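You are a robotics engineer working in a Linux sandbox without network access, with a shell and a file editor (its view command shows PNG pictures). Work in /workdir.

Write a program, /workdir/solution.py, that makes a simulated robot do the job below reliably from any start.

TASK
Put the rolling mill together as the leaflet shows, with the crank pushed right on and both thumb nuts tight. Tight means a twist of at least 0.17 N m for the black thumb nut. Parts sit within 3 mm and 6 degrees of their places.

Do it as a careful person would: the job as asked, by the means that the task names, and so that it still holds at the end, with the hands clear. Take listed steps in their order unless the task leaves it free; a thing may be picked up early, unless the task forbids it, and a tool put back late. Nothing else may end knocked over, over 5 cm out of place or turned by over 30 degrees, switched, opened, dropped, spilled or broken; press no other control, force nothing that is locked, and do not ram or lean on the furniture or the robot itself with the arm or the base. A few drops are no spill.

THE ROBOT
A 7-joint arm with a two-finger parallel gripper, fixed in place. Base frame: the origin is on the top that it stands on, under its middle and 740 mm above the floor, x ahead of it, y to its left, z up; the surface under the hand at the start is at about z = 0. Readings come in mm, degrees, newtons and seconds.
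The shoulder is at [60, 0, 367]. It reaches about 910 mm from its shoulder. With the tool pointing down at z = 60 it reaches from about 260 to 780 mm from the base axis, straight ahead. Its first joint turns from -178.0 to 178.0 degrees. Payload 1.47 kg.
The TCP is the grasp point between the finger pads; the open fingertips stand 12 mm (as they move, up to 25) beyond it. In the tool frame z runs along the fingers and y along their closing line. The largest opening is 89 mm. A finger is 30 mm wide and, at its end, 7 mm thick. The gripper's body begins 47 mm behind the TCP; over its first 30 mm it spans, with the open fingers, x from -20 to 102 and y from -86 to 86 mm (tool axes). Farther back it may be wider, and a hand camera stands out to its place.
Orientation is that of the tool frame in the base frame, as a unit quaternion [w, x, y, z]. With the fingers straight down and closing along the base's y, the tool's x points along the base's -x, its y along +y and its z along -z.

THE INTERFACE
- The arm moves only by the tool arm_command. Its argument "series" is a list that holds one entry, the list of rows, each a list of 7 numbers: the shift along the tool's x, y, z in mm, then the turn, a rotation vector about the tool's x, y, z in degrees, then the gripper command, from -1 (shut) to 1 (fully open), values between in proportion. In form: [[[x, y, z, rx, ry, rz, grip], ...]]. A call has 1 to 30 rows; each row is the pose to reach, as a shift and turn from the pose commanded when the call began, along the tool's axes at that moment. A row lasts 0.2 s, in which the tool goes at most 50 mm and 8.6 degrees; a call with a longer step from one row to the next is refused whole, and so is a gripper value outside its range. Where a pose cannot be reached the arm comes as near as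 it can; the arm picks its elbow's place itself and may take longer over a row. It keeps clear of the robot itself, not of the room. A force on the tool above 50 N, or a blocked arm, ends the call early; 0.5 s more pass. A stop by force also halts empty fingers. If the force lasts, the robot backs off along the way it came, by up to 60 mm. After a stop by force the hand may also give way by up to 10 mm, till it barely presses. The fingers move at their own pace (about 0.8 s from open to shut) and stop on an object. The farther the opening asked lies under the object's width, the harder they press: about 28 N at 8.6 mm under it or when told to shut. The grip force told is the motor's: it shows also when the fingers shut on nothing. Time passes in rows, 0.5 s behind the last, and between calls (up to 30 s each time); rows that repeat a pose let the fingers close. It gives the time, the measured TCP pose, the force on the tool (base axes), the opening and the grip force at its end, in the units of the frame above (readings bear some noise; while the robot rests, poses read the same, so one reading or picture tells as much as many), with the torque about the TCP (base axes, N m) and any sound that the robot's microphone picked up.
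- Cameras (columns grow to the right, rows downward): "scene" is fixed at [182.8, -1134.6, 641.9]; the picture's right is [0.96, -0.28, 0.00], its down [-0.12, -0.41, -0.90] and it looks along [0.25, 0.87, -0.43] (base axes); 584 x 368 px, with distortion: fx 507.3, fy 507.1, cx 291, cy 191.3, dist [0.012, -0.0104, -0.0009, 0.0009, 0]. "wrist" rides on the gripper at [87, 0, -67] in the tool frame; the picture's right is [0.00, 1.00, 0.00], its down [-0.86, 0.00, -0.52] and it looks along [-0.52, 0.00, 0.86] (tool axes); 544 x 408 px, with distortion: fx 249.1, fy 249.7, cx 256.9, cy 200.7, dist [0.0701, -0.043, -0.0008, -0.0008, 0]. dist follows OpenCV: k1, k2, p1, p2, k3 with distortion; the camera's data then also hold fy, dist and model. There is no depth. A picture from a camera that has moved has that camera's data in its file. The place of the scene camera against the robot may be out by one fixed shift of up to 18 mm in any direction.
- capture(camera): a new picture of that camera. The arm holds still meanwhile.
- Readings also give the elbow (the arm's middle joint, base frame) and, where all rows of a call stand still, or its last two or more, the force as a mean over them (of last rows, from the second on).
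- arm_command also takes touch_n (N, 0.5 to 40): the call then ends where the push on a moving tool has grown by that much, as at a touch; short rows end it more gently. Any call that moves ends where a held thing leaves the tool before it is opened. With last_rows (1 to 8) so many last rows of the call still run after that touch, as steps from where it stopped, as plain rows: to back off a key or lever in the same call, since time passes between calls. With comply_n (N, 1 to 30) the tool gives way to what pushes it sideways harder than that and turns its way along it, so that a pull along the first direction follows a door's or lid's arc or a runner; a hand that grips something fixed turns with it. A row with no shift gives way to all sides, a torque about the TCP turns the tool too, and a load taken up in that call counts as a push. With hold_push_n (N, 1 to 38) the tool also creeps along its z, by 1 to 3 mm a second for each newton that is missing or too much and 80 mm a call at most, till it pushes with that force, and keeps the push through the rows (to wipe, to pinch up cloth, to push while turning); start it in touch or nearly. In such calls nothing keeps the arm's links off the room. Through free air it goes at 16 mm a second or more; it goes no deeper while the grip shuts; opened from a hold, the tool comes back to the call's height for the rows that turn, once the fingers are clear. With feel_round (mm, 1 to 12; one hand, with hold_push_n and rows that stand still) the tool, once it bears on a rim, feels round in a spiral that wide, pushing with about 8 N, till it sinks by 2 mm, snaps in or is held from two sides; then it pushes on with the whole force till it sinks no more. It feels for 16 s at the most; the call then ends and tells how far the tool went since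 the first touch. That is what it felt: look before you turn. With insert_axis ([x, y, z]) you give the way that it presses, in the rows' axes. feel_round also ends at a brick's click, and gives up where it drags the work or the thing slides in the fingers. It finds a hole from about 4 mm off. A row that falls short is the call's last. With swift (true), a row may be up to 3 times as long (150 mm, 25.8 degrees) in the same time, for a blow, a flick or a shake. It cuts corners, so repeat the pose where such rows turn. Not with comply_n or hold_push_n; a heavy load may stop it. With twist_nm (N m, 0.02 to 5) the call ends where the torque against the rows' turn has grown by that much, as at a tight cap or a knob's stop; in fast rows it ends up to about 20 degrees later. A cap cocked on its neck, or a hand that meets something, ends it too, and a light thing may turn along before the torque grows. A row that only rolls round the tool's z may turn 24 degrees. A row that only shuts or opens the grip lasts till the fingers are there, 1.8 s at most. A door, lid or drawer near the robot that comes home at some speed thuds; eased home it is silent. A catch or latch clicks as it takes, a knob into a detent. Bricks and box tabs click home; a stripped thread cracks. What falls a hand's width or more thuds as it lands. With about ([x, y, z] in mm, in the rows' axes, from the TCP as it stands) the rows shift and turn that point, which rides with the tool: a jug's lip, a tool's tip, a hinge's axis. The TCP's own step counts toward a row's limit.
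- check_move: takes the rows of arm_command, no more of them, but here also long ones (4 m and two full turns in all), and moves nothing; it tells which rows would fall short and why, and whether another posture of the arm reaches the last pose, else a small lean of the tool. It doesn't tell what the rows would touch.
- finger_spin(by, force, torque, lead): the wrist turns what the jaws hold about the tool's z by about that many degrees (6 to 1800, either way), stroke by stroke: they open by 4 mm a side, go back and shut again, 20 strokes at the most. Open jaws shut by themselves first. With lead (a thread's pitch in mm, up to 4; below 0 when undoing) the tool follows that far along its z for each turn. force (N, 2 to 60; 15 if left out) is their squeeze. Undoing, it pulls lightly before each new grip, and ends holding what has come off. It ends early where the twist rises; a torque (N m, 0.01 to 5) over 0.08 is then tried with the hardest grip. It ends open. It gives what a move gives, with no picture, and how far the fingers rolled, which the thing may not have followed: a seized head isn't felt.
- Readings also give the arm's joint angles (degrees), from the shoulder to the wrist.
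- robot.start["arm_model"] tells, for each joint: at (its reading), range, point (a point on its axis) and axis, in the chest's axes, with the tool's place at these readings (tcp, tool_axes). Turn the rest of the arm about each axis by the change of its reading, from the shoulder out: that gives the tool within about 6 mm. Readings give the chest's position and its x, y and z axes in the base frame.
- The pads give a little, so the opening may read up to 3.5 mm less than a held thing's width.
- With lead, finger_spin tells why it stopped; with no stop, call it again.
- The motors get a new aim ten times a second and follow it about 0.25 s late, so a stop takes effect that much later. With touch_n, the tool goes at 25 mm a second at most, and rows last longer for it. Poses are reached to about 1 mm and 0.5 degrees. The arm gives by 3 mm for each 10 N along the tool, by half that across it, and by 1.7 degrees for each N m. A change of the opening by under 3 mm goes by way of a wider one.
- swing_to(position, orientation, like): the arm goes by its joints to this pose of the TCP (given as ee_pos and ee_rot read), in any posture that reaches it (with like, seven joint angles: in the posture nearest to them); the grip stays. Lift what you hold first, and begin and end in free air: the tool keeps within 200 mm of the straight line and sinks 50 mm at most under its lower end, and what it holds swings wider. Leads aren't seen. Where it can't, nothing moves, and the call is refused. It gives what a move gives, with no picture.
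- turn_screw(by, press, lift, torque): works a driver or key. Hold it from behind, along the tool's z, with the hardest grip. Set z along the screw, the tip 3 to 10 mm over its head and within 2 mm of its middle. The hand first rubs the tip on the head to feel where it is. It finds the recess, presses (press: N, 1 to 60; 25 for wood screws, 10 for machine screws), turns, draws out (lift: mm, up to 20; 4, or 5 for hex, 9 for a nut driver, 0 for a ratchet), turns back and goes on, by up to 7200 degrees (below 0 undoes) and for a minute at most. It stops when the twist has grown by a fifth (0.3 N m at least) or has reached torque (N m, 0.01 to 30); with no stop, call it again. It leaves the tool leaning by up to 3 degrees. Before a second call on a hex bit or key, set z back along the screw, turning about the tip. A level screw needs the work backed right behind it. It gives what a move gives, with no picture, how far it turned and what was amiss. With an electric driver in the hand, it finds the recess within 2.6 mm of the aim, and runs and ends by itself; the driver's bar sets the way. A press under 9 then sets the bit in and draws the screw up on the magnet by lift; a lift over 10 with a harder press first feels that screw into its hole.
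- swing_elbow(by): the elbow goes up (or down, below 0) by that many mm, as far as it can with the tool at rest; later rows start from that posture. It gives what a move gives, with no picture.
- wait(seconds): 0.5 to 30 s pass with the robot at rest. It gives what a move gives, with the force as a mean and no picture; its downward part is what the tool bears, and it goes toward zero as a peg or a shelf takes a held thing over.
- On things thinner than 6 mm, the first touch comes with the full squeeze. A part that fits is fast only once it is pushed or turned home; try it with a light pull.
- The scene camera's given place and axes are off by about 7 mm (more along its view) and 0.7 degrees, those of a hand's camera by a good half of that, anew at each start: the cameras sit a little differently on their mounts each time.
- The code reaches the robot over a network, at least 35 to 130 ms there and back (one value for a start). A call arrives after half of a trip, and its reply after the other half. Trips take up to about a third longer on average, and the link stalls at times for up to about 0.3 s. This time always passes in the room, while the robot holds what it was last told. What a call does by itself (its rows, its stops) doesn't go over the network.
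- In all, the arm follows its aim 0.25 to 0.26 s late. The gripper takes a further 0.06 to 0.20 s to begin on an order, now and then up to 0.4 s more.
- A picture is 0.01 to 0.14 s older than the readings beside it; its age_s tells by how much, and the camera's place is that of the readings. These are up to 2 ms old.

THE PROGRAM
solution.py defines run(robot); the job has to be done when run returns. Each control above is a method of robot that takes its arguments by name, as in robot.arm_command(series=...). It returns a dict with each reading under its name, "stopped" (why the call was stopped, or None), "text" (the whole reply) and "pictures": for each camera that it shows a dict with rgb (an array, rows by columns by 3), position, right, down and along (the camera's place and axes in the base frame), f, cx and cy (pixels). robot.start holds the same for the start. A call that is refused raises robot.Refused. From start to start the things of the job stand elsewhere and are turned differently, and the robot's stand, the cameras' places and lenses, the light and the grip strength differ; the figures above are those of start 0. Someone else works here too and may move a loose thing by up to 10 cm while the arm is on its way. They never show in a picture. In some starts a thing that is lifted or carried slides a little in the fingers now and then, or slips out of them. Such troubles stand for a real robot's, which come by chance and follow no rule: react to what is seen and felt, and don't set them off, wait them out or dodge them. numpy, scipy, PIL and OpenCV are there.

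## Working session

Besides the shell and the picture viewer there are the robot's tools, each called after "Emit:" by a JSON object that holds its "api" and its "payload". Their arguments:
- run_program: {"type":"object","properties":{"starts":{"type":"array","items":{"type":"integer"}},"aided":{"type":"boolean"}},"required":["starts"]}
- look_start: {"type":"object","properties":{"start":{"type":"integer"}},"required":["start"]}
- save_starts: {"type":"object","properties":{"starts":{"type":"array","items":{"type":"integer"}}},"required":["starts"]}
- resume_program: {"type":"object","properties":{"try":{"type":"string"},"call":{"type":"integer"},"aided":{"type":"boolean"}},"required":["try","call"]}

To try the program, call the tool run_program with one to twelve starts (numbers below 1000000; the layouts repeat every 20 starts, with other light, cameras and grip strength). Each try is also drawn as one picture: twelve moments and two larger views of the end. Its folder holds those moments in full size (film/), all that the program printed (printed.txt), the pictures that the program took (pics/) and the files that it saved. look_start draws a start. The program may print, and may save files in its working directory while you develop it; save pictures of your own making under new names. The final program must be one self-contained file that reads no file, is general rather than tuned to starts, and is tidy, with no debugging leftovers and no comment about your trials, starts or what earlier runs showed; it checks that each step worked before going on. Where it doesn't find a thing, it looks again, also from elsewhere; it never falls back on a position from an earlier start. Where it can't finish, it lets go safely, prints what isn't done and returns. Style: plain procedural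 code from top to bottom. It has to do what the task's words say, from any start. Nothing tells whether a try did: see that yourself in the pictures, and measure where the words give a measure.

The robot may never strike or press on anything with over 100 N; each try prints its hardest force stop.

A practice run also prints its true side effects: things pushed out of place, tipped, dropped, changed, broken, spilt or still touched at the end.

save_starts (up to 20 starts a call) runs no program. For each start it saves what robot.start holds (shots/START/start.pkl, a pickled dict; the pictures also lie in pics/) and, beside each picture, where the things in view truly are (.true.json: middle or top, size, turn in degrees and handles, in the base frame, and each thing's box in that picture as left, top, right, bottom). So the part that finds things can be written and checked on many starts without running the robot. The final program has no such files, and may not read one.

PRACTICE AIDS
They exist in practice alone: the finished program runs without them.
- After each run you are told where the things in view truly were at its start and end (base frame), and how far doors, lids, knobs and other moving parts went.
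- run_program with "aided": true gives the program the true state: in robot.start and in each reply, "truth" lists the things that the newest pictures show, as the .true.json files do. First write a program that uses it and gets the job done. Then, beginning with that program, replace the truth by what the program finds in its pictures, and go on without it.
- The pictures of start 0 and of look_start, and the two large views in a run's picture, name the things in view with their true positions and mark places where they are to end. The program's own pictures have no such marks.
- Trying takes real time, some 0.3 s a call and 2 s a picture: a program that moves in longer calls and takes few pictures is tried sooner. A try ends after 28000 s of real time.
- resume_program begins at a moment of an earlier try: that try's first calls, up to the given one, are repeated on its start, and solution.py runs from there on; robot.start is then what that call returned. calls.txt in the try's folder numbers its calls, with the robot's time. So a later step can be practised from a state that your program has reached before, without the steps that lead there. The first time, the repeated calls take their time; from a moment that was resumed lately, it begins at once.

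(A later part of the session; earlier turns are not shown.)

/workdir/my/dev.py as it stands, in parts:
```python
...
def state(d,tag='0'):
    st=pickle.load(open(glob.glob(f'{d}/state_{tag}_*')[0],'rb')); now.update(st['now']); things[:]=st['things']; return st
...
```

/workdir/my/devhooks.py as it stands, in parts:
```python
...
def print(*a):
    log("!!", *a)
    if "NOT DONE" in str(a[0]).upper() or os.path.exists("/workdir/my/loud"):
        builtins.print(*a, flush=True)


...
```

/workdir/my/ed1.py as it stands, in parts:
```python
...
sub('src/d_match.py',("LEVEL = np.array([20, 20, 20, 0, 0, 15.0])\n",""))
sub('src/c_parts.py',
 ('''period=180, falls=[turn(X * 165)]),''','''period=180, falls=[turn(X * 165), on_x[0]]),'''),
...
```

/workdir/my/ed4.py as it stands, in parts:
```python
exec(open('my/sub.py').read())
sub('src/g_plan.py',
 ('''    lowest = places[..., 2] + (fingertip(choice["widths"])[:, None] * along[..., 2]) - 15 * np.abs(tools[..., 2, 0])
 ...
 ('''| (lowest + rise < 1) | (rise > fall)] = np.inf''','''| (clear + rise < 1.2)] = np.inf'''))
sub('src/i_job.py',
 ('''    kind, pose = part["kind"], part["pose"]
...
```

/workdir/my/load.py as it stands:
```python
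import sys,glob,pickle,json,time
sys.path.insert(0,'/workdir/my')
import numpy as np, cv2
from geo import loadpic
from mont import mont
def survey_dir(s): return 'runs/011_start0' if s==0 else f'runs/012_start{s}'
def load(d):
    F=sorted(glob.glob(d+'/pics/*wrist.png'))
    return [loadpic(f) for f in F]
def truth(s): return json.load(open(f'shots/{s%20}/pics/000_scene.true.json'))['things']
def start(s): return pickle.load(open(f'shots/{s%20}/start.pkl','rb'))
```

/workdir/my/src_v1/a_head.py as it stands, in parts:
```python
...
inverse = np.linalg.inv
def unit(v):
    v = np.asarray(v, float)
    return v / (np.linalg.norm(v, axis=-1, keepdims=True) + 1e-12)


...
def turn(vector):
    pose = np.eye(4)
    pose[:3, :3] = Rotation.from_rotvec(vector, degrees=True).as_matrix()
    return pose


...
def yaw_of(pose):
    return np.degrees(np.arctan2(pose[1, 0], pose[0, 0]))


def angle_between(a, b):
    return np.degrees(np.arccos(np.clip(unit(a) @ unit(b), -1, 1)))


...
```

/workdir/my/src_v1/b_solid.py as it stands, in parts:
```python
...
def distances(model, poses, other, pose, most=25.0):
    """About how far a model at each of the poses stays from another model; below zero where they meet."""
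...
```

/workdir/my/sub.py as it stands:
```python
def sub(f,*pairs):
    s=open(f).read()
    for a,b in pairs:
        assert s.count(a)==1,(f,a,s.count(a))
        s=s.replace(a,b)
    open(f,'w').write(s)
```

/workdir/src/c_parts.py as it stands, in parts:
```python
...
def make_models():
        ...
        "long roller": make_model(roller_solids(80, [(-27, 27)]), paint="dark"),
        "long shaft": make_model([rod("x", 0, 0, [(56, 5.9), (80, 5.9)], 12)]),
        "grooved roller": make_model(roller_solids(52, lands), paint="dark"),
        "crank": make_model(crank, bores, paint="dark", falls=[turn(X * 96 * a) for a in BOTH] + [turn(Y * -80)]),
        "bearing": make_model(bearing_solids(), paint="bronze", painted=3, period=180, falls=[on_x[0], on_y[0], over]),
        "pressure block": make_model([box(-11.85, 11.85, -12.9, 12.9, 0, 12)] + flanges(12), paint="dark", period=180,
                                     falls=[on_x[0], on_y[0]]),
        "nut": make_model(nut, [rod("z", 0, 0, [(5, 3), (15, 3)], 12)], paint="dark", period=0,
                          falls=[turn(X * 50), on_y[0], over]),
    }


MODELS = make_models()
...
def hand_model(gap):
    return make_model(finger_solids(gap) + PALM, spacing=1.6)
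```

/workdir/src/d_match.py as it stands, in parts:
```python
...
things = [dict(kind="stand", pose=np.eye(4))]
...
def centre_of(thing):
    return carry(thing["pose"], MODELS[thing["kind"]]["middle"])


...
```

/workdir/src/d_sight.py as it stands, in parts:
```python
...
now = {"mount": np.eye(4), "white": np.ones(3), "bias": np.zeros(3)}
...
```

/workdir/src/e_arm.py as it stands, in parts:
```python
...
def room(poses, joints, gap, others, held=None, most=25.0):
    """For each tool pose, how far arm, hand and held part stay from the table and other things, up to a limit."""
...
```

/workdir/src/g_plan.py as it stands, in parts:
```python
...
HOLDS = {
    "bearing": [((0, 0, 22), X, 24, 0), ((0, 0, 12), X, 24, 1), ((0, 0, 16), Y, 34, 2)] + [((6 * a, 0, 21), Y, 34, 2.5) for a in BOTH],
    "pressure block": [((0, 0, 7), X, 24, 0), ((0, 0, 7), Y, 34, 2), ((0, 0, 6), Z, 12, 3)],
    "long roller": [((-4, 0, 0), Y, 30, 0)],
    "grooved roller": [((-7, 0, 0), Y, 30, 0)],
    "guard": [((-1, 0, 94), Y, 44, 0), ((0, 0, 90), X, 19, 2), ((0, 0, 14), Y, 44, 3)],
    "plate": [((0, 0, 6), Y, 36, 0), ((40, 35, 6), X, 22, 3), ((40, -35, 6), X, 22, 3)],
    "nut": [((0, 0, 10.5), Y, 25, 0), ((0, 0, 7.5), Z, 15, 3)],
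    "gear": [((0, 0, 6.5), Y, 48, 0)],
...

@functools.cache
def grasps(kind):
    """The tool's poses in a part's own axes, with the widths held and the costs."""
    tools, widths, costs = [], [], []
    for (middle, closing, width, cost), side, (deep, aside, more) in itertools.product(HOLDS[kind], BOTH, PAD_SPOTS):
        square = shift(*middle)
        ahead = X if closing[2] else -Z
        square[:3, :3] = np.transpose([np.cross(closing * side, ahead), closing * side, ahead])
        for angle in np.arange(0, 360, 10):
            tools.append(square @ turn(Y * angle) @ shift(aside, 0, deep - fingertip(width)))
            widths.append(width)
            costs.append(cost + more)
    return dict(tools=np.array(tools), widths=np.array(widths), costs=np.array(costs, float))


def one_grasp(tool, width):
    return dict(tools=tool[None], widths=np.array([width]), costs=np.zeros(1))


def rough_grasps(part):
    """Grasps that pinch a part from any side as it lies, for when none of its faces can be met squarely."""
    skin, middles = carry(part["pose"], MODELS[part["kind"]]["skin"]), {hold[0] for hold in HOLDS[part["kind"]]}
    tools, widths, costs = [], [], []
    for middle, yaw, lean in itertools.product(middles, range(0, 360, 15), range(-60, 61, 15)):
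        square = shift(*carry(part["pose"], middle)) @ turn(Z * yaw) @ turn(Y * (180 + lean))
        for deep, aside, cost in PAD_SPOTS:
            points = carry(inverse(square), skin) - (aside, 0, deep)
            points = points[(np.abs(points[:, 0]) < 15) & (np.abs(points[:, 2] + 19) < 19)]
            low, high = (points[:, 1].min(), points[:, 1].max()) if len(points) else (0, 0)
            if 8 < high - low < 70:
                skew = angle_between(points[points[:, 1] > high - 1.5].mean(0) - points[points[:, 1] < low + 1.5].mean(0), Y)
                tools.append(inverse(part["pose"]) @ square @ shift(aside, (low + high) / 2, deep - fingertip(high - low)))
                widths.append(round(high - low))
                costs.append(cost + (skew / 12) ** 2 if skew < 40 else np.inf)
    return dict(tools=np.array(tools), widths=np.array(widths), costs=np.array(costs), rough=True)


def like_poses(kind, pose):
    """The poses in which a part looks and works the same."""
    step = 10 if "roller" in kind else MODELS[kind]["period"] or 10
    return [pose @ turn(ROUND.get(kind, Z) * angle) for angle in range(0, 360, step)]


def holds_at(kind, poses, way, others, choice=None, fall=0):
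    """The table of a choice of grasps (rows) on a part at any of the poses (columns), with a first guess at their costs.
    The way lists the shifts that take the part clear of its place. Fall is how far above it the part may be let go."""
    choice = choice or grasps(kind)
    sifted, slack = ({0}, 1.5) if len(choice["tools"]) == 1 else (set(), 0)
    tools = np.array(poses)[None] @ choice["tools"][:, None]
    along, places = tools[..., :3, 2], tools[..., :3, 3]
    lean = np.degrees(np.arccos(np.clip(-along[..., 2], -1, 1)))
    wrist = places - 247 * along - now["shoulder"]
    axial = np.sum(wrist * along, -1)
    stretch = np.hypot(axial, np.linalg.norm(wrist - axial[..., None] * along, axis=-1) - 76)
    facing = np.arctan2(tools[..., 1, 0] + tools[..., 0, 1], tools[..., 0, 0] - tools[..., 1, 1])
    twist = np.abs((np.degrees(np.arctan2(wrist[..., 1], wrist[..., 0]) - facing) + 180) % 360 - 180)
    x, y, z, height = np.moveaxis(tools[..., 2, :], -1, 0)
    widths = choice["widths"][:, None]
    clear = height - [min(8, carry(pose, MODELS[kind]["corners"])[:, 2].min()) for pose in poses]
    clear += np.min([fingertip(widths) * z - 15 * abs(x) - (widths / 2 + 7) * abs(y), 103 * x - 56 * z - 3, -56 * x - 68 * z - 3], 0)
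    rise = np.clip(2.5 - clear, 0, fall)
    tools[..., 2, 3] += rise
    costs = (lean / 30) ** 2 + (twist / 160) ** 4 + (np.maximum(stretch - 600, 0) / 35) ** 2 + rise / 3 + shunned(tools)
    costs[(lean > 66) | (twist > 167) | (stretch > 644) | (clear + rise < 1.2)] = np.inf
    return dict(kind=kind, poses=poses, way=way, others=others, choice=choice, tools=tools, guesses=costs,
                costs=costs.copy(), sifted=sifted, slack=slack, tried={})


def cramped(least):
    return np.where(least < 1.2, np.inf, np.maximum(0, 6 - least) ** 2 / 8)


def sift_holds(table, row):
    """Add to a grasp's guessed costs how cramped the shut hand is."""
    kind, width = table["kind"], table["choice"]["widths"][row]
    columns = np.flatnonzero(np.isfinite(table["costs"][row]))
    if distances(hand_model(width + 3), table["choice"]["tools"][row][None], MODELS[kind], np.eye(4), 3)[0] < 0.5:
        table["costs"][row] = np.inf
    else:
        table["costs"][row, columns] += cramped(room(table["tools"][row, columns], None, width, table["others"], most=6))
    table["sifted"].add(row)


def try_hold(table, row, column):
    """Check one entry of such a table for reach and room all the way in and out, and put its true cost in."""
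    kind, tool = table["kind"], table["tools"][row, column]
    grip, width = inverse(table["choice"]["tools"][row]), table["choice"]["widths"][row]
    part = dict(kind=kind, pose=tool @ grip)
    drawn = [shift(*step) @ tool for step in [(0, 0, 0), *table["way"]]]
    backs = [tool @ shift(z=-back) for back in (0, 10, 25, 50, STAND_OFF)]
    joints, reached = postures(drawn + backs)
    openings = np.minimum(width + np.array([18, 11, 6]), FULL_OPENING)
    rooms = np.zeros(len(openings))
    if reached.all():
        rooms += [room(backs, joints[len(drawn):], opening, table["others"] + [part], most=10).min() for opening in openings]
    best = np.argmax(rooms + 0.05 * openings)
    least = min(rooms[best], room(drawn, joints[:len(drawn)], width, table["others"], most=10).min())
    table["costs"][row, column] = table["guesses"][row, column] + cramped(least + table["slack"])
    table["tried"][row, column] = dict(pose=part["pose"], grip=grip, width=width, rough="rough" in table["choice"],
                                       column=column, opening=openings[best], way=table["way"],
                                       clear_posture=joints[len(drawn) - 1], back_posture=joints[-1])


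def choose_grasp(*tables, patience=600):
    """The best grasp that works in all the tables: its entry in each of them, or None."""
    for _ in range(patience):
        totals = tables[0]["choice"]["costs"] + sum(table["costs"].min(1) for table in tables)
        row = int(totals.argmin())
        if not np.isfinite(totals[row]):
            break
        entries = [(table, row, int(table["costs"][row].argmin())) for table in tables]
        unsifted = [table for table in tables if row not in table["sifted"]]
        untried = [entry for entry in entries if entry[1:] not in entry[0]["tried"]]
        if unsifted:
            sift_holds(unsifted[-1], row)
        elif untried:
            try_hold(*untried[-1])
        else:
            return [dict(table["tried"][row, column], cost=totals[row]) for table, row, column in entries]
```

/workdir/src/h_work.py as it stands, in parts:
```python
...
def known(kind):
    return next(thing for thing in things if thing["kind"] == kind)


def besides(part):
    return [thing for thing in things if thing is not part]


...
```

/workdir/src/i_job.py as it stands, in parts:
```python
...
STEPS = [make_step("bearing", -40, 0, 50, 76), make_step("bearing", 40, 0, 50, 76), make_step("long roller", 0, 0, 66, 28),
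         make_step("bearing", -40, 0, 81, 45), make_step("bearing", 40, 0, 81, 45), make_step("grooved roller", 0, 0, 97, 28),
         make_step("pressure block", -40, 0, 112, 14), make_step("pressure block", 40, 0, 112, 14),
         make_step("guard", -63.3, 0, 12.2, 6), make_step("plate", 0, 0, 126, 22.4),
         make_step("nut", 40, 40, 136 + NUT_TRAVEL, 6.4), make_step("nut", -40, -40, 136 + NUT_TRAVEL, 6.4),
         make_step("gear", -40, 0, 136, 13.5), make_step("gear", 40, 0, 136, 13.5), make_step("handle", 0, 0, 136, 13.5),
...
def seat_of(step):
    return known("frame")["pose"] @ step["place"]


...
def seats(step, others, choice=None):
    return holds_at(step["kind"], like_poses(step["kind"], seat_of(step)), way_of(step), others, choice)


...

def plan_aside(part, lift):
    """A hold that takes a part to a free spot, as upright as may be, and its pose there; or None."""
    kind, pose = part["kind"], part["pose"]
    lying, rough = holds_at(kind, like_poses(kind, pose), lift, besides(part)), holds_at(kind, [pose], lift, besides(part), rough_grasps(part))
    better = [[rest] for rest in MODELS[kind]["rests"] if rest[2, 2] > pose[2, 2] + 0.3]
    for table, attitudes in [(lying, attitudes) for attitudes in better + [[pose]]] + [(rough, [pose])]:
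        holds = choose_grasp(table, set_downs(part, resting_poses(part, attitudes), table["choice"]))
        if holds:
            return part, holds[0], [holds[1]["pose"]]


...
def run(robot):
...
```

```bash
cd /workdir; cat src/d_find.py; cat my/mc.py my/dev.py my/devhooks.py my/build.sh
```

```text
# ----------------------------------------------------------------- finding

WANTED = {"plate": 1, "guard": 1, "gear": 2, "handle": 1, "long roller": 1, "grooved roller": 1, "crank": 1,
          "bearing": 4, "pressure block": 2, "nut": 2}
BERTHS = {"roller tray": [(kind, shift(0, y, 28) @ turn(Z * yaw)) for kind in ("long roller", "grooved roller") for y in (34, 99) for yaw in (0, 180)],
          "gear tray": [("gear", shift(x, -40, 16)) for x in (-85, 0)]}
doubts = []


def merit_of(thing):
    return thing["merit"]


def inside(thing, points):
    return depth_in(MODELS[thing["kind"]]["solids"], carry(inverse(thing["pose"]), points))


def fixed_things():
    return [thing for thing in things if thing["kind"] not in WANTED or thing.get("seated")]


def floors_for(kind, place):
    """The heights at which a part may rest near a place: on the table, a tray or the mill."""
    heights, margin = {0, 8, 12} if "roller" in kind else {0, 8}, 40 if kind == "plate" else 15
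    for thing in fixed_things():
        here = carry(inverse(thing["pose"]), place)[:2]
        heights |= {round(thing["pose"][2, 3] + solid["high"][2]) for solid in MODELS[thing["kind"]]["solids"]
                    if np.all((here > solid["low"][:2] - margin) & (here < solid["high"][:2] + margin))}
    return np.array(sorted(heights))


def find_frame(pictures):
    grid, votes = vote(pictures, (400, 100), 640, 70, 8)
    blue = ndimage.uniform_filter(votes[..., PAINTS.index("blue")] ** 2, 11)
    place = grid[np.unravel_index(blue.argmax(), blue.shape)]
    views = best_views(pictures, place, 5)
    if blue.max() > 0.3 and views:
        pose = search("frame", place, views, [np.eye(4)], np.zeros(1), 28, 4)[0][1]
        return refine("frame", pose, views, ON_TABLE, (5, 3, 2, 1.5))


def plain_oblongs(pictures, length, width, count):
    """Poses of the best plain-coloured oblongs of that size on the table, clear of what is known."""
    grid, votes = vote(pictures, (400, 100), 640, 12, 8)
    plain = votes[..., 0] * (np.maximum(np.abs(grid[..., 0]) - 170, np.abs(grid[..., 1] - 45) - 205) > 0)
    for thing in things:
        plain *= inside(thing, grid) < -10
    offsets = np.stack(np.meshgrid(*[np.arange(-280, 281, 8)] * 2, indexing="ij"), -1)
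    yaws, merits = np.arange(0, 180, 3), []
    for yaw in yaws:
        out = (np.abs(offsets @ turn(Z * yaw)[:2, :2]) - (length / 2, width / 2)).max(-1)
        core, border = out < 0, (out >= 0) & (out < 30)
        merits.append(cv2.filter2D(plain, -1, core / core.sum() - 0.5 * border / border.sum(), borderType=cv2.BORDER_CONSTANT))
    merits = np.array(merits)
    for _ in range(count):
        k, i, j = np.unravel_index(merits.argmax(), merits.shape)
        yield shift(*grid[i, j, :2]) @ turn(Z * yaws[k])
        merits[:, np.linalg.norm(grid - grid[i, j], axis=2) < 0.8 * width] = -1


def find_easel(pictures):
    def best(starts):
        poses = [refine("leaflet", start, pictures, ON_TABLE, (10, 7, 4, 2, 1.5)) for start in starts]
        return max((dict(kind="easel", pose=pose, merit=agreement("leaflet", pose, pictures)) for pose in poses), key=merit_of)

    easel = best(place @ turn(Z * yaw) @ shift(y=-95) for place in plain_oblongs(pictures, 420, 190, 2) for yaw in (0, 180))
    return best(easel["pose"] @ shift(x, y) for x in range(-120, 121, 20) for y in (-12, 0, 12))


def find_trays(pictures, places):
    """Which tray lies at which of two places, and how it is turned."""
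    fits = {}
    for (k, place), kind in itertools.product(enumerate(places), BERTHS):
        views = best_views(pictures, place[:3, 3], 5, things)
        poses = [refine(kind, place @ turn(Z * yaw), views, ON_TABLE, (8, 5, 3, 1.5)) for yaw in (0, 90, 180, 270)]
        trials = [dict(kind=kind, pose=pose, merit=agreement(kind, pose, views, things)) for pose in poses]
        log("tray", k, kind, np.round([t["merit"] for t in trials], 2))  #dev
        fits[k, kind] = max(trials, key=merit_of)
    return max(([fits[k, "roller tray"], fits[1 - k, "gear tray"]] for k in (0, 1)), key=lambda pair: sum(map(merit_of, pair)))


def paint_spots(pictures, middle, reach, screens):
    """For each paint, the places where the pictures agree on a patch of it, the clearest first."""
    layers = [vote(pictures, middle, reach, height, 4, screens) for height in (12, 28, 50, 100, 142)]
    spots = {}
    for k, paint in enumerate(PAINTS[1:], 1):
        width = {"blue": 7, "yellow": 2.5}.get(paint, 1.3)
        strength = np.array([ndimage.gaussian_filter(votes[..., k] ** 2, width) for _, votes in layers])
        strength -= 1.5 * ndimage.grey_opening(strength.max(0), int(4 * width + 10))
        best = strength.max(0)
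        peaks = np.argwhere((best == ndimage.maximum_filter(best, int(4 * width + 3))) & (best > 0.05))
        spots[paint] = [(best[i, j], layers[strength[:, i, j].argmax()][0][i, j])
                        for i, j in sorted(peaks.tolist(), key=lambda peak: -best[tuple(peak)])]
    return spots


def paint_share(kind, pose, pictures, screens):
    model = MODELS[kind]
    points, values = carry(pose, model["core"]), [[0]]
    for picture in pictures:
        pixels = project(picture, points)
        seen = in_view(picture, pixels) & ~screened(points, eye_of(picture), screens)
        values.append(sample(paints(picture), pixels, cv2.INTER_NEAREST)[seen, PAINTS.index(model["paint"])] / 255)
    return np.concatenate(values).mean()


def sunk(thing):
    """How deep a thing would stick in the table or a tray."""
    corners = carry(thing["pose"], MODELS[thing["kind"]]["corners"])
    floors = [8 * (inside(tray, corners * (1, 1, 0) + 4 * Z) > 2) for tray in things if "tray" in tray["kind"]]
    return max((floor - corners[:, 2]).max() for floor in [0, *floors])


def alike(a, b):
    """Whether two guesses are much the same."""
    return a["kind"] == b["kind"] and np.linalg.norm(centre_of(a) - centre_of(b)) < 15 and abs(a["pose"][2, 2] - b["pose"][2, 2]) < 0.5


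def judge(kind, pose, pictures, screens):
    """A thing refined from a first guess, with how well the pictures bear it out."""
    pose = refine(kind, pose, pictures, screens=screens)
    edges, paint = agreement(kind, pose, pictures, screens), paint_share(kind, pose, pictures, screens)
    if kind == "long roller":
        edges *= min(1, 0.5 + 2 * agreement("long shaft", pose, pictures, screens))
    thing = dict(kind=kind, pose=pose, merit=edges * min(1, 0.4 + 1.5 * paint), views=pictures, sure=False)
    thing.update(edges=edges, paint=paint)  #dev
    thing["merit"] -= min(0.24, 0.08 * sum(alike(thing, doubted) for doubted in doubts)) + 0.03 * max(0, sunk(thing) - 3)
    return thing


def overlap(thing, others):
    points = carry(thing["pose"], MODELS[thing["kind"]]["skin"])
    near = [o for o in others if np.linalg.norm(centre_of(o) - centre_of(thing)) < MODELS[o["kind"]]["radius"] + MODELS[thing["kind"]]["radius"]]
    return any(max(inside(o, points).max(), inside(thing, carry(o["pose"], MODELS[o["kind"]]["skin"])).max()) > 4.5
               or np.linalg.norm(centre_of(o) - centre_of(thing)) < 15 for o in near)


def leanings(kind):
    """The ways a part may lie, also with one side up on a tray's edge."""
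    model, rests = MODELS[kind], []
    for rest in model["rests"]:
        upright = abs(rest[2, 2]) > 0.999
        sides = range(0, max(1, model["period"]) if upright else 360, 60 if upright else 90)
        rests += [rest] + [turn(carry(turn(Z * side), X * 18)) @ rest for side in sides if model["radius"] < 45]
    return rests


def find_parts(pictures, wanted, middle, reach, closely=0, hints=()):
    """Look round a place for parts of the wanted kinds, besides the known things; the likeliest come first.
    Closely is the number of patches to try in all ways of leaning, in place of a quick look at many."""
    screens = [t for t in fixed_things() if "tray" not in t["kind"]]
    spots, guesses = paint_spots(pictures, middle, reach, screens), []
    for kind in wanted:
        model = MODELS[kind]
        taken = screens + [t for t in things if t["kind"] in WANTED]
        free = [place for _, place in spots[model["paint"]]
                if place[0] > 0 and all(inside(t, place) < (0 if closely else -4) for t in taken)]
        free = sorted(free[:2 * closely], key=lambda place: np.linalg.norm(place - middle))[:closely] or free[:{"dark": 16, "bronze": 9}.get(model["paint"], 4)]
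        starts = [*hints] + [tray["pose"] @ berth for tray in things for k, berth in BERTHS.get(tray["kind"], ()) if k == kind]
        for place in free:
            views = best_views(pictures, place, 4, screens)
            rests, pitch = (leanings(kind), 2.25) if closely else (model["rests"], 3)
            found = views and search(kind, place, views, rests, floors_for(kind, place), 18 if kind in ("plate", "guard") else 9, pitch)
            guesses += [judge(kind, pose, views, screens) for score, pose in found[:6 if closely else 2] if score > 0.1]
        for pose in starts:
            guesses.append(judge(kind, pose, best_views(pictures, centre_of(dict(kind=kind, pose=pose)), 4, screens), screens))
    chosen = []
    for guess in sorted(guesses, key=merit_of, reverse=True):
        if guess["merit"] > 0.25 and not overlap(guess, things + chosen):
            chosen.append(guess)
    return chosen
"""planner Monte Carlo on dropped parts: mc.py seed n kinds rundirs..."""
exec(open('my/dev.py').read())
def save(t): pass
rng=np.random.default_rng(int(sys.argv[1])); N=int(sys.argv[2]); kinds=sys.argv[3].split(',')
def scene(d,k):
    state(d); frame=known('frame')
    for step in STEPS[:k]:
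        c=[t for t in things if t['kind']==step['kind'] and not t.get('seated')]
        if c: c[0].update(pose=seat_of(step),seated=True)
        else: things.append(dict(kind=step['kind'],pose=seat_of(step),seated=True))
def drop(part,rest):
    m=MODELS[part['kind']]; o=centre_of(part); f=centre_of(known('frame'))
    for _ in range(200):
        p=o+(f-o)*rng.random()**2+rng.normal(0,55,3); p[2]=0
        T=shift(*p)@turn(Z*rng.uniform(0,360))@shift(*-carry(rest,m['middle'])[:2],-carry(rest,m['corners'])[:,2].min())@rest
        t=dict(part,pose=T); s=sunk(t)
        t['pose']=T=shift(z=max(s,0))@T
        if np.hypot(p[0]-60,p[1])>860 or p[0]<150: continue
        if all(distances(m,T[None],MODELS[u['kind']],u['pose'])[0]>-0.5 for u in besides(part)): return T
res={}
for i in range(N):
    d=sys.argv[4+rng.integers(len(sys.argv)-4)]
    k=rng.choice([j for j,s in enumerate(STEPS) if kinds==['all'] or s['kind'].split()[0] in kinds]); step=STEPS[k]; scene(d,k); kind=step['kind']
    c=[t for t in things if t['kind']==kind and not t.get('seated')]
    if not c: continue
    part=c[rng.integers(len(c))]; r=rng.integers(len(MODELS[kind]['rests'])); part['pose']=drop(part,MODELS[kind]['rests'][r])
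    p0=centre_of(part); t0=time.time(); hist=[]; ok=False
    for _ in range(5):
        try: q,hold,aside=plan_move(part,step)
        except Trouble: hist.append('STUCK'); break
        lean=angle_between((hold['pose']@inverse(hold['grip']))[:3,2],-Z)
        if not aside: ok=True; hist.append(f"in c{hold['cost']:.0f} l{lean:.0f}"); break
        T=aside[0]; up=max(0,-sunk(dict(q,pose=T)))
        hist.append(f"{'' if q is part else 'NB '}{'R ' if hold['rough'] else ''}t{angle_between(T[:3,2],Z):.0f} c{hold['cost']:.0f} l{lean:.0f} up{up:.0f}")
        q['pose']=shift(z=-up)@T
    res.setdefault((kind,r),[]).append(ok)
    if not ok or len(hist)>2 or time.time()-t0>15 or any('R ' in h or 'NB' in h for h in hist): print('OK  ' if ok else 'FAIL',d[-7:],kind,r,p0.round(),f'r={np.hypot(p0[0]-60,p0[1]):.0f}',hist,f'{time.time()-t0:.0f}s',flush=True)
print({f'{k[0][:4]}{k[1]}':f'{sum(v)}/{len(v)}' for k,v in sorted(res.items())})
exec(open('my/load.py').read())
for f in('a_head','b_solid','c_parts','d_sight','d_match'): exec(open(f'src/{f}.py').read())
now['shoulder']=np.array([60,0,367.])
def overlay(kind,T,p,sc=3,pad=12,gam=.7,screens=()):
    pts,uv,_,_=outline(MODELS[kind],T,p,400,screens)
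    if len(uv)==0: return np.zeros((9,9,3),np.uint8)
    a=np.maximum(uv.min(0)-pad,0).astype(int); b=(uv.max(0)+pad).astype(int)
    im=p['rgb'][a[1]:b[1],a[0]:b[0],::-1]
    if sc>20: sc=sc/max(im.shape)
    im=cv2.resize(((im/255.)**gam*255).astype(np.uint8),None,fx=sc,fy=sc,interpolation=cv2.INTER_CUBIC)
    for q in (uv-a+.5)*sc-.5: cv2.circle(im,(int(round(q[0])),int(round(q[1]))),1,(0,255,0),-1)
    return im
def calibrated(s):
    now['mount']=np.eye(4)
    P=[make_picture(p,88.8) for p in load(survey_dir(s))]; now['white']=white_of(P)
    tr=[x for x in truth(s) if 'frame' in x['name']][0]
    T=shift(*tr['centre'][:2])@turn(Z*tr['yaw'])@shift(14.6)
    refine('frame',T,best_views(P,np.array(tr['centre']),8),np.array([.1,.1,0,0,0,1.]),(4,3,2.5,1.5,1),calibrate=True)
    return P
def ortho(P,T,xr,yr,z,sc,n=3,grid=20):
    loc=np.stack(np.meshgrid(np.arange(xr[0],xr[1],1/sc),np.arange(yr[1],yr[0],-1/sc),[z*1.]),-1)[:,:,0]; W=carry(T,loc)
    acc=0;cnt=0
    for p in P:
        uv=project(p,W); w=in_view(p,uv)*(300/np.linalg.norm(W-eye_of(p),axis=2))**n
        acc=acc+sample(p['rgb'],uv,cv2.INTER_CUBIC)*w[...,None];cnt=cnt+w
    im=(acc/(cnt[...,None]+1e-12))[...,::-1].astype(np.uint8); g=im.copy()
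    for u in range(int(np.ceil(xr[0]/grid))*grid,xr[1],grid):
        x=int((u-xr[0])*sc); cv2.line(g,(x,0),(x,9999),(0,255,0),1); [cv2.putText(i,str(u),(x+1,10),0,.33,(255,255,255),1) for i in(im,g)]
    for v in range(int(np.ceil(yr[0]/grid))*grid,yr[1],grid):
        y=int((yr[1]-v)*sc); cv2.line(g,(0,y),(9999,y),(0,255,0),1); [cv2.putText(i,str(v),(1,y-1),0,.33,(255,255,255),1) for i in(im,g)]
    return cv2.addWeighted(im,.75,g,.25,0)
exec(open('src/d_find.py').read())
def log(*a): print('   ',*a)
NAMES={'frame':'rolling mill frame','plate':'mill top plate','guard':'yellow gear guard','gear':'brass adjusting gear','handle':'red adjusting handle','long roller':'long shaft roller','grooved roller':'grooved roller','crank':'rolling mill crank','bearing':'bronze bearing block','pressure block':'steel pressure block','nut':'black thumb nut'}
def report(found,tr,allofthem=False):
    used=set(); line=[]
    for t in found:
        c=centre_of(t); d,i=min((np.linalg.norm(c-x['centre']),i) for i,x in enumerate(tr)); x=tr[i]
        tilt=angle_between(t['pose'][:3,2],Z)
        ok=d<8 and x['name']==NAMES[t['kind']]
        if ok: used.add(i)
        if ok and not t.get('spare') and d<3 and not allofthem: line.append(f"{t['kind'][:4]} {t['merit']:.2f}/{d:.1f}"); continue
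        if t['merit']>.3 or ok or not t.get('spare'): print(f"   {'ok ' if ok else 'BAD'} {'spare' if t.get('spare') else ''} {t['kind']} {c.round()} m={t['merit']:.2f} e={t['edges']:.2f} p={t['paint']:.2f} c={t.get('coarse',0):.2f} tilt {tilt:.0f} | {x['name']} d={d:.1f} tilt {x['tilt']}")
    print('   '+' '.join(line))
    for i,x in enumerate(tr):
        if i not in used and 'frame' not in x['name']: print('   MISSED',x['name'],x['centre'],x['tilt'])
for f in open("my/pieces").read().split()[6:]: exec(open(f).read())
exec(open('my/mock.py').read())
STANDING=things[0]
def reset(): things[:]=[STANDING]
exec(open("my/scene.py").read())
def state(d,tag='0'):
    st=pickle.load(open(glob.glob(f'{d}/state_{tag}_*')[0],'rb')); now.update(st['now']); things[:]=st['things']; return st
def pics(d,n=99):
    return [make_picture(loadpic(f),88.8) for f in sorted(glob.glob(d+'/pics/*wrist.png'))[:n]]


# dev hooks
import os, pickle, time, builtins


def log(*a):
    with open("log.txt", "a") as f:
        builtins.print(*a, file=f)


def print(*a):
    log("!!", *a)
    if "NOT DONE" in str(a[0]).upper() or os.path.exists("/workdir/my/loud"):
        builtins.print(*a, flush=True)


class Counted:
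    def __init__(s, robot, calls):
        s.robot, s.calls, s.Refused, s.start = robot, calls, robot.Refused, robot.start
        s.cmd = None

    def __getattr__(s, name):
        def call(**k):
            s.calls += 1
            r = getattr(s.robot, name)(**k)
            if "clock" in r:
                now["clock"], now["text"] = r["clock"], r["text"]
            extra = ""
            if "ee_pos" in r:
                w, x, y, z = r["ee_rot"]
                T = shift(*r["ee_pos"]); T[:3, :3] = Rotation.from_quat([x, y, z, w]).as_matrix()
                if name == "arm_command" and not r["stopped"] and s.cmd is not None and set(k) <= {"series", "touch_n"}:
                    row = k["series"][0][-1]
                    s.cmd = s.cmd @ shift(*row[:3]) @ turn(np.array(row[3:6]))
                    extra = f"ERR {(T - s.cmd)[:3, 3].round(2).tolist()} {turn_of(T @ inverse(s.cmd)).round(2).tolist()} "
                else:
                    s.cmd = T
            with open("trace.txt", "a") as f:
                f.write(extra)
                f.write(f"{s.calls} {name} { {a: b for a, b in k.items() if a != 'series'} } rows={len(k['series'][0]) if 'series' in k else 0} | " + r["text"].replace("\n", " | ")[:700] + "\n")
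            return r
        return call


def slim(x):
    if isinstance(x, dict):
        return {k: slim(v) for k, v in x.items() if k not in ("shades", "grain", "paints", "robot", "tools", "guesses")}
    return [slim(v) for v in x] if isinstance(x, list) else x


def lean(t):
    return {k: v for k, v in t.items() if k != "views"}


def note(tag, picture):
    pickle.dump(dict(tag=tag, picture=slim(picture), things=[lean(t) for t in things], tool=now["tool"], gap=now["gap"], mount=now["mount"], white=now["white"],
                     held=now["held"] and lean(now["held"])), open(f"note_{now['robot'].calls:04d}_{tag}.pkl", "wb"))


def save(tag):
    pickle.dump(dict(now=slim(now), things=slim(things), calls=now["robot"].calls, tag=tag, doubts=slim(doubts), awkward=awkward), open(f"state_{tag}_{now['robot'].calls}.pkl", "wb"))


def dev_begin(robot):
    if os.path.exists("/workdir/my/resume.txt"):
        state = pickle.load(open(open("/workdir/my/resume.txt").read().strip(), "rb"))
        now.update(state["now"], robot=Counted(robot, state["calls"]))
        things[:] = state["things"]
        reading(robot.start)
        now.setdefault("retreat", []); known("frame").setdefault("seated", True); known("frame").setdefault("sure", True)
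        for t in things: t.setdefault("sure", False)
        doubts[:] = state.get("doubts", []); awkward[:] = state.get("awkward", []); now.setdefault("thuds", 0)
        now["aim"] = now["tool"]
        return state["tag"]
    begin(Counted(robot, 0))
    now["clock"] = 0
#!/bin/bash
# usage: build.sh piece...   (concatenates into solution.py)
cd /workdir; cat "$@" > solution.py; python3 -m py_compile solution.py && wc -l solution.py
```

```bash
cd /workdir; export OMP_NUM_THREADS=1 OPENBLAS_NUM_THREADS=1; ls runs | tr '\n' ' '; cat my/mock.py my/scene.py; cat > my/c1.py <<'EOF'
exec(open('my/dev.py').read())
def save(t): pass
def scene(d,k):
    state(d); frame=known('frame')
    for step in STEPS[:k]:
        c=[t for t in things if t['kind']==step['kind'] and not t.get('seated')]
        if c: c[0].update(pose=seat_of(step),seated=True)
        else: things.append(dict(kind=step['kind'],pose=seat_of(step),seated=True))
scene('runs/022_start8',15)
step=STEPS[15]; part=known('crank')
print(now['arm']['range'])
for t in things: print(t['kind'],centre_of(t).round(),round(yaw_of(t['pose'])))
tb=seats(step,besides(part))
print(np.isfinite(tb['costs']).sum())
t0=time.time()
h=choose_grasp(tb,patience=3000)
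print(h and h[0]['cost'],time.time()-t0,len(tb['tried']),len(tb['sifted']))
if h:
    T=h[0]['pose']@inverse(h[0]['grip']); print((inverse(seat_of(step))@T).round(2), h[0]['clear_posture'].round(), h[0]['back_posture'].round())
EOF
python my/c1.py
```

```text
002_start1 003_start2 004_start7 005_start7 006_start7 007_start12 007_start5 008_start7 009_start0 009_start5 010_start0 010_start5 011_start0 012_start1 012_start2 012_start3 012_start4 012_start5 012_start6 012_start7 012_start8 012_start9 013_start10 013_start16 014_start1 014_start11 015_start11 016_start11 017_start11 018_start11 019_start11 020_start11 021_start11 022_start1 022_start2 022_start7 022_start8 """kinematic mock: exact motion, no pictures"""
class Mock:
    class Refused(Exception): pass
    def __init__(s,n):
        s.start=start(n); w,x,y,z=s.start['ee_rot']; s.T=shift(*s.start['ee_pos']); s.T[:3,:3]=Rotation.from_quat([x,y,z,w]).as_matrix(); s.q=np.array(s.start['joint angles']); s.t=0; s.gap=89.; s.n=0
    def rep(s):
        x,y,z,w=Rotation.from_matrix(s.T[:3,:3]).as_quat(); s.n+=1
        return {'stopped':None,'text':'','clock':s.t,'ee_pos':s.T[:3,3].tolist(),'ee_rot':[w,x,y,z],'ft_force':[0,0,0],'ft_torque':[0,0,0],'finger_gap':s.gap,'joint angles':s.q.tolist()}
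    def arm_command(s,series,**o):
        T0=s.T; assert 1<=len(series[0])<=30
        for r in series[0]:
            T=T0@shift(*r[:3])@turn(np.array(r[3:6])); d,a=differ(s.T,T); assert d<=50 and a<=8.6,(d,a); s.T=T; s.t+=.2; s.gap=44.5*(r[6]+1)
            s.q=postures([T],s.q)[0][0]
        s.t+=.6; return s.rep()
    def swing_to(s,position,orientation,like):
        w,x,y,z=orientation; s.T=shift(*position); s.T[:3,:3]=Rotation.from_quat([x,y,z,w]).as_matrix(); s.q=np.array(like); s.t+=4; return s.rep()
    def capture(s,camera):
        p=dict(s.start['pictures']['wrist']); L=s.T@LENS_ON_TOOL; p['position']=L[:3,3]; p['right'],p['down'],p['along']=L[:3,:3].T; return {'pictures':{'wrist':p}}
"""approximate scenes from truth for planner tests"""
def truth_pose(kind,x):
    m=MODELS[kind]; t=x['tilt']; R=turn(Z*x['yaw'])
    if t>60 and 'roller' not in kind: R=R@(m['rests'][1] if kind!='nut' else turn(X*90))
    T=shift(*x['centre'])@R@shift(*-m['middle'])
    low=carry(T,m['corners'])[:,2].min()
    return shift(z=max(0,-low))@T
def truth_scene(s):
    reset(); inv={v:k for k,v in NAMES.items()}
    for x in truth(s):
        k=inv[x['name']]; things.append(dict(kind=k,pose=truth_pose(k,x),merit=1))
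[[-175.0, 175.0], [-116.0, 118.0], [-175.0, 175.0], [-3.0, 181.0], [-175.0, 175.0], [-95.0, 178.0], [-175.0, 175.0]]
stand [  0.  45. 350.] 0
frame [408. 130.  74.] -154
easel [279. 294. 135.] 48
roller tray [ 283. -105.   15.] 45
gear tray [653. 272.  40.] 45
nut [376.  70. 150.] -154
plate [394. 123. 138.] -154
nut [413. 177. 150.] -154
bearing [430. 141.  66.] -154
guard [451. 151.  66.] -154
bearing [358. 106.  66.] -154
pressure block [430. 141. 118.] -154
bearing [430. 141.  97.] -154
bearing [358. 106.  97.] -154
gear [430. 141. 141.] -154
gear [358. 106. 141.] -154
long roller [387. 120.  66.] -154
handle [394. 123. 162.] -154
crank [746. 355.  37.] -17
grooved roller [400. 126.  97.] -154
pressure block [358. 106. 118.] -154
1228
5.619618063973659 5.708250284194946 83 1032
[[ 0.94  0.   -0.34 19.4 ]
 [-0.2  -0.81 -0.55  9.29]
 [-0.28  0.59 -0.76 12.79]
 [ 0.    0.    0.    1.  ]] [-19. -34.   1. 171.  46.  63. 113.] [-21.  -4.   1. 163.  57.  49.  92.]
```

```bash
cd /workdir; export OMP_NUM_THREADS=1 OPENBLAS_NUM_THREADS=1; cat > my/c2.py <<'EOF'
exec(open('my/c1.py').read().split("scene('runs")[0])
scene('runs/022_start8',15)
print({k:len(m['skin']) for k,m in MODELS.items()}, len(hand_model(25)['skin']))
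for kind in HOLDS:
    c=grasps(kind); t0=time.time(); ok=np.zeros(len(c['tools']),bool)
    for w in set(c['widths']):
        r=c['widths']==w; ok[r]=distances(hand_model(w+3),c['tools'][r],MODELS[kind],np.eye(4),3)>=.5
    print(kind,len(ok),ok.sum(),f'{time.time()-t0:.1f}s')
import cProfile,pstats
step=STEPS[15]; part=known('crank'); tb=seats(step,besides(part))
cProfile.run('choose_grasp(tb,patience=3000)','/tmp/p'); pstats.Stats('/tmp/p').sort_stats('cumtime').print_stats(12)
EOF
python my/c2.py | cut -c1-200
```

```text
{'frame': 630, 'stand': 1394, 'leaflet': 114, 'easel': 199, 'roller tray': 306, 'gear tray': 416, 'plate': 312, 'guard': 192, 'gear': 160, 'handle': 397, 'long roller': 656, 'long shaft': 56, 'grooved
bearing 3600 3600 0.5s
pressure block 2160 2160 0.2s
long roller 720 548 0.1s
grooved roller 720 656 0.1s
guard 2160 1744 0.2s
plate 2160 1120 0.3s
nut 1440 1440 0.1s
gear 720 720 0.1s
handle 5760 4778 0.6s
crank 5040 2896 0.5s
Tue Dec 22 06:53:42 2026    /tmp/p

         5370627 function calls in 7.019 seconds

   Ordered by: cumulative time
   List reduced from 188 to 12 due to restriction <12>

   ncalls  tottime  percall  cumtime  percall filename:lineno(function)
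        1    0.000    0.000    7.019    7.019 {built-in method builtins.exec}
        1    0.000    0.000    7.019    7.019 <string>:1(<module>)
        1    0.011    0.011    7.019    7.019 <string>:127(choose_grasp)
      975    0.049    0.000    5.709    0.006 <string>:80(room)
    20550    3.683    0.000    5.644    0.000 <string>:106(distances)
     1032    0.017    0.000    5.004    0.005 <string>:96(sift_holds)
       83    0.004    0.000    1.993    0.024 <string>:107(try_hold)
       83    0.130    0.002    0.949    0.011 <string>:48(postures)
    49411    0.262    0.000    0.775    0.000 <string>:49(depth_in)
     2032    0.261    0.000    0.516    0.000 <string>:31(arm_poses)
```

```bash
cd /workdir; export OMP_NUM_THREADS=1 OPENBLAS_NUM_THREADS=1; cat my/sub.py; cat > my/ed5.py <<'EOF'
exec(open('my/sub.py').read())
sub('src/g_plan.py',
('''@functools.cache
def grasps(kind):
    """The tool's poses in a part's own axes, with the widths held and the costs."""
''','''def make_choice(kind, tools, widths, costs, rough=False):
    """A choice of grasps: the tool's poses in a part's own axes, the widths held and the costs; only those where the hand fits round it."""
    tools, widths, costs = np.array(tools), np.array(widths), np.array(costs, float)
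    fits = np.isfinite(costs)
    for width in set(widths):
        fits[widths == width] &= distances(hand_model(width + 3), tools[widths == width], MODELS[kind], np.eye(4), 3) > 0.5
    return dict(tools=tools[fits], widths=widths[fits], costs=costs[fits], rough=rough)


@functools.cache
def grasps(kind):
'''),
('''    return dict(tools=np.array(tools), widths=np.array(widths), costs=np.array(costs, float))
''','''    return make_choice(kind, tools, widths, costs)
'''),
('''costs=np.zeros(1))''','''costs=np.zeros(1), rough=False)'''),
('''    return dict(tools=np.array(tools), widths=np.array(widths), costs=np.array(costs), rough=True)
''','''    return make_choice(part["kind"], tools, widths, costs, rough=True)
'''),
('''    sifted, slack = ({0}, 1.5) if len(choice["tools"]) == 1 else (set(), 0)
''','''    given = len(choice["tools"]) == 1
'''),
('''costs=costs.copy(), sifted=sifted, slack=slack, tried={})''','''costs=costs.copy(), sifted=np.isinf(costs) | given, slack=1.5 * given, tried={})'''),
('''def sift_holds(table, row):
    """Add to a grasp's guessed costs how cramped the shut hand is."""
    kind, width = table["kind"], table["choice"]["widths"][row]
    columns = np.flatnonzero(np.isfinite(table["costs"][row]))
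    if distances(hand_model(width + 3), table["choice"]["tools"][row][None], MODELS[kind], np.eye(4), 3)[0] < 0.5:
        table["costs"][row] = np.inf
    else:
        table["costs"][row, columns] += cramped(room(table["tools"][row, columns], None, width, table["others"], most=6))
    table["sifted"].add(row)
''','''def sift_holds(table, elsewhere):
    """Add to the guessed costs of the most promising entries how cramped the shut hand is."""
    rows, columns = np.nonzero(~table["sifted"])
    best = np.argpartition(table["costs"][rows, columns] + elsewhere[rows], min(150, len(rows) - 1))[:151]
    widths = table["choice"]["widths"][rows[best]]
    for width in set(widths):
        entries = rows[best[widths == width]], columns[best[widths == width]]
        table["costs"][entries] += cramped(room(table["tools"][entries], None, width, table["others"], most=6))
        table["sifted"][entries] = True
'''),
('''    table["tried"][row, column] = dict(pose=part["pose"], grip=grip, width=width, rough="rough" in table["choice"],''',
'''    if np.isinf(table["costs"][row, column]):
        table["costs"] += 0.4 * (np.einsum("rcij,ij->rc", table["tools"][..., :3, :3], tool[:3, :3]) > 2.98)
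    table["tried"][row, column] = dict(pose=part["pose"], grip=grip, width=width, rough=table["choice"]["rough"],'''),
('''def choose_grasp(*tables, patience=600):''','''def choose_grasp(*tables):'''),
('''    for _ in range(patience):
        totals = tables[0]["choice"]["costs"] + sum(table["costs"].min(1) for table in tables)
        row = int(totals.argmin())
        if not np.isfinite(totals[row]):
            break
        entries = [(table, row, int(table["costs"][row].argmin())) for table in tables]
        unsifted = [table for table in tables if row not in table["sifted"]]
        untried = [entry for entry in entries if entry[1:] not in entry[0]["tried"]]
        if unsifted:
            sift_holds(unsifted[-1], row)
''','''    for _ in range(400):
        least = [tables[0]["choice"]["costs"]] + [table["costs"].min(1) for table in tables]
        totals = sum(least)
        if not np.isfinite(totals).any():
            break
        row = int(totals.argmin())
        entries = [(table, row, int(table["costs"][row].argmin())) for table in tables]
        unsifted = [k for k, (table, row, column) in enumerate(entries) if not table["sifted"][row, column]]
        untried = [entry for entry in entries if entry[1:] not in entry[0]["tried"]]
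        if unsifted:
            k = unsifted[-1]
            sift_holds(tables[k], sum(least[:k + 1] + least[k + 2:]))
'''),
('''"nut": [((0, 0, 10.5), Y, 25, 0), ((0, 0, 7.5), Z, 15, 3)],''','''"nut": [((0, 0, 10.5), Y, 25, 0), ((0, 0, 8), Y, 25, 1.5), ((0, 0, 7.5), Z, 15, 3)],'''),
)
sub('src/c_parts.py',('falls=[turn(X * 50), on_y[0], over]','falls=[turn(Y * 50), on_x[0], over]'))
sub('src/i_job.py',
('''    better = [[rest] for rest in MODELS[kind]["rests"] if rest[2, 2] > pose[2, 2] + 0.3]
''','''    better = [short_of(kind, rest, pose) for rest in MODELS[kind]["rests"] if rest[2, 2] > pose[2, 2] + 0.3]
'''),
('''def plan_aside(part, lift):''','''def short_of(kind, rest, pose):
    """Attitudes from which a part that now lies in a pose settles into a rest: that one, and some on the way there."""
    up = min((like[2, :3] for like in like_poses(kind, pose)), key=lambda up: angle_between(up, rest[2, :3]) - up[0])
    return [rest @ turn(unit(np.cross(up, rest[2, :3])) * angle) for angle in (0, 10, 20)]


def plan_aside(part, lift):'''),
)
EOF
python my/ed5.py; python my/c1.py | tail -7; time python my/mc.py 1 16 handle,crank runs/022_start*
```

```text
def sub(f,*pairs):
    s=open(f).read()
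    for a,b in pairs:
        assert s.count(a)==1,(f,a,s.count(a))
        s=s.replace(a,b)
    open(f,'w').write(s)
gear [358. 106. 141.] -154
long roller [387. 120.  66.] -154
handle [394. 123. 162.] -154
crank [746. 355.  37.] -17
grooved roller [400. 126.  97.] -154
pressure block [358. 106. 118.] -154
1050
OK   _start1 crank 2 [743. 326.  21.] r=756 ['t96 c17 l12 up0', 't0 c9 l46 up0', 'in c2 l20'] 5s
OK   _start8 crank 3 [717. 264.  31.] r=708 ['t20 c9 l3 up0', 't0 c1 l10 up0', 'in c7 l41'] 13s
OK   _start7 handle 0 [825. 240.  34.] r=802 ['R t0 c4 l30 up0', 'in c0 l0'] 2s
OK   _start2 handle 1 [664. 392.  12.] r=721 ['t103 c16 l7 up0', 't20 c12 l23 up0', 'in c0 l20'] 4s
OK   _start8 crank 1 [632. 261.  21.] r=629 ['t96 c15 l4 up0', 't0 c10 l36 up0', 'in c7 l41'] 12s
OK   _start1 crank 2 [633. 516.  13.] r=771 ['t96 c18 l24 up0', 't0 c10 l36 up0', 'in c2 l20'] 3s
{'cran0': '2/2', 'cran1': '1/1', 'cran2': '2/2', 'cran3': '4/4', 'hand0': '4/4', 'hand1': '3/3'}Traceback (most recent call last):
  File "/workdir/my/c1.py", line 16, in <module>
    h=choose_grasp(tb,patience=3000)
TypeError: choose_grasp() got an unexpected keyword argument 'patience'

real	0m59.149s
user	0m58.485s
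sys	0m0.253s
```

```bash
cd /workdir; export OMP_NUM_THREADS=1 OPENBLAS_NUM_THREADS=1; (timeout 500 python my/mc.py 2 50 nut,pressure runs/022_start* > /tmp/a.txt &  timeout 500 python my/mc.py 3 60 bearing,plate,guard,gear,long,grooved runs/022_start* > /tmp/b.txt; wait); cat /tmp/a.txt /tmp/b.txt | cut -c1-190
```

```text
FAIL _start8 pressure block 0 [293. 137.   6.] r=270 ['STUCK'] 4s
OK   _start1 nut 3 [577.  94.   8.] r=526 ['t110 c24 l60 up0', 't60 c11 l10 up0', 'in c4 l20'] 10s
OK   _start2 pressure block 1 [621. 100.  12.] r=570 ['t90 c18 l20 up0', 't20 c12 l40 up5', 't0 c4 l20 up0', 'in c2 l0'] 6s
OK   _start1 pressure block 0 [499. 170.   6.] r=471 ['R t0 c14 l45 up0', 'in c3 l0'] 5s
OK   _start2 nut 3 [767.  10.   8.] r=707 ['t110 c24 l60 up0', 't60 c11 l10 up0', 'in c3 l30'] 8s
OK   _start8 nut 3 [659. 137.  16.] r=615 ['t110 c24 l60 up0', 't60 c11 l10 up0', 'in c3 l30'] 9s
OK   _start1 pressure block 1 [621. 106.  12.] r=571 ['t90 c17 l10 up0', 't0 c14 l60 up9', 'in c3 l0'] 6s
OK   _start8 pressure block 0 [402. -12.   6.] r=342 ['R t0 c3 l0 up0', 'in c3 l0'] 4s
OK   _start7 pressure block 1 [ 738. -147.   12.] r=694 ['t20 c12 l40 up5', 't0 c4 l20 up0', 'in c2 l0'] 4s
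OK   _start7 pressure block 1 [ 642. -116.   12.] r=594 ['t90 c15 l0 up0', 't20 c12 l10 up0', 't0 c5 l20 up0', 'in c2 l0'] 5s
OK   _start7 pressure block 1 [692. -43.  12.] r=633 ['t20 c12 l10 up0', 't0 c5 l20 up0', 'in c2 l0'] 3s
OK   _start7 nut 3 [757.  23.  16.] r=697 ['t110 c24 l60 up0', 't60 c11 l10 up0', 'in c3 l30'] 8s
OK   _start7 pressure block 1 [653.  -6.  12.] r=594 ['t90 c21 l20 up1', 't0 c14 l60 up9', 'in c2 l0'] 3s
OK   _start7 nut 3 [697.  61.  16.] r=640 ['t110 c24 l60 up0', 't60 c11 l10 up0', 'in c3 l30'] 8s
{'nut0': '7/7', 'nut1': '3/3', 'nut2': '4/4', 'nut3': '6/6', 'pres0': '10/11', 'pres1': '8/8', 'pres2': '11/11'}
OK   _start1 guard 2 [ 327. -135.   17.] r=299 ['t90 c13 l0 up0', 't20 c8 l10 up0', 'in c2 l10'] 7s
OK   _start7 plate 1 [678. 219.  20.] r=655 ['t165 c25 l15 up0', 't90 c18 l42 up0', 'in c5 l50'] 5s
OK   _start8 bearing 3 [ 340. -108.   24.] r=300 ['t110 c20 l30 up0', 't90 c14 l10 up0', 't20 c12 l20 up9', 'in c1 l20'] 13s
OK   _start2 plate 2 [677. 172.  59.] r=640 ['t90 c16 l40 up0', 't0 c11 l50 up12', 'in c2 l0'] 10s
OK   _start2 bearing 3 [598. 114.  16.] r=550 ['t100 c23 l20 up0', 't0 c9 l40 up0', 'in c1 l0'] 7s
OK   _start7 bearing 3 [458.  20.  16.] r=399 ['t110 c26 l40 up2', 't90 c14 l10 up0', 't20 c10 l20 up0', 'in c1 l20'] 21s
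OK   _start1 bearing 3 [456.   7.  16.] r=396 ['t110 c20 l30 up0', 't20 c13 l40 up3', 'in c1 l20'] 7s
OK   _start1 bearing 3 [ 304. -232.   24.] r=337 ['t110 c20 l30 up0', 't10 c10 l40 up0', 'in c1 l10'] 7s
OK   _start1 bearing 3 [397. -93.  24.] r=349 ['t110 c20 l30 up0', 't10 c10 l40 up0', 'in c1 l10'] 7s
OK   _start2 bearing 1 [661. 114.  12.] r=612 ['t90 c14 l0 up0', 't0 c14 l40 up8', 'in c1 l0'] 5s
OK   _start1 bearing 2 [ 336. -190.   25.] r=335 ['t90 c13 l20 up0', 't10 c7 l20 up0', 'in c1 l0'] 15s
OK   _start8 bearing 3 [322. -32.  24.] r=264 ['t110 c21 l30 up0', 't20 c12 l30 up0', 'in c3 l20'] 8s
OK   _start2 bearing 1 [635. -33.  12.] r=576 ['t90 c14 l0 up0', 't0 c14 l40 up8', 'in c1 l0'] 5s
{'bear0': '4/4', 'bear1': '8/8', 'bear2': '9/9', 'bear3': '7/7', 'gear0': '9/9', 'groo0': '4/4', 'guar0': '1/1', 'guar2': '3/3', 'guar3': '1/1', 'guar4': '2/2', 'long0': '5/5', 'plat0': '2/2
```

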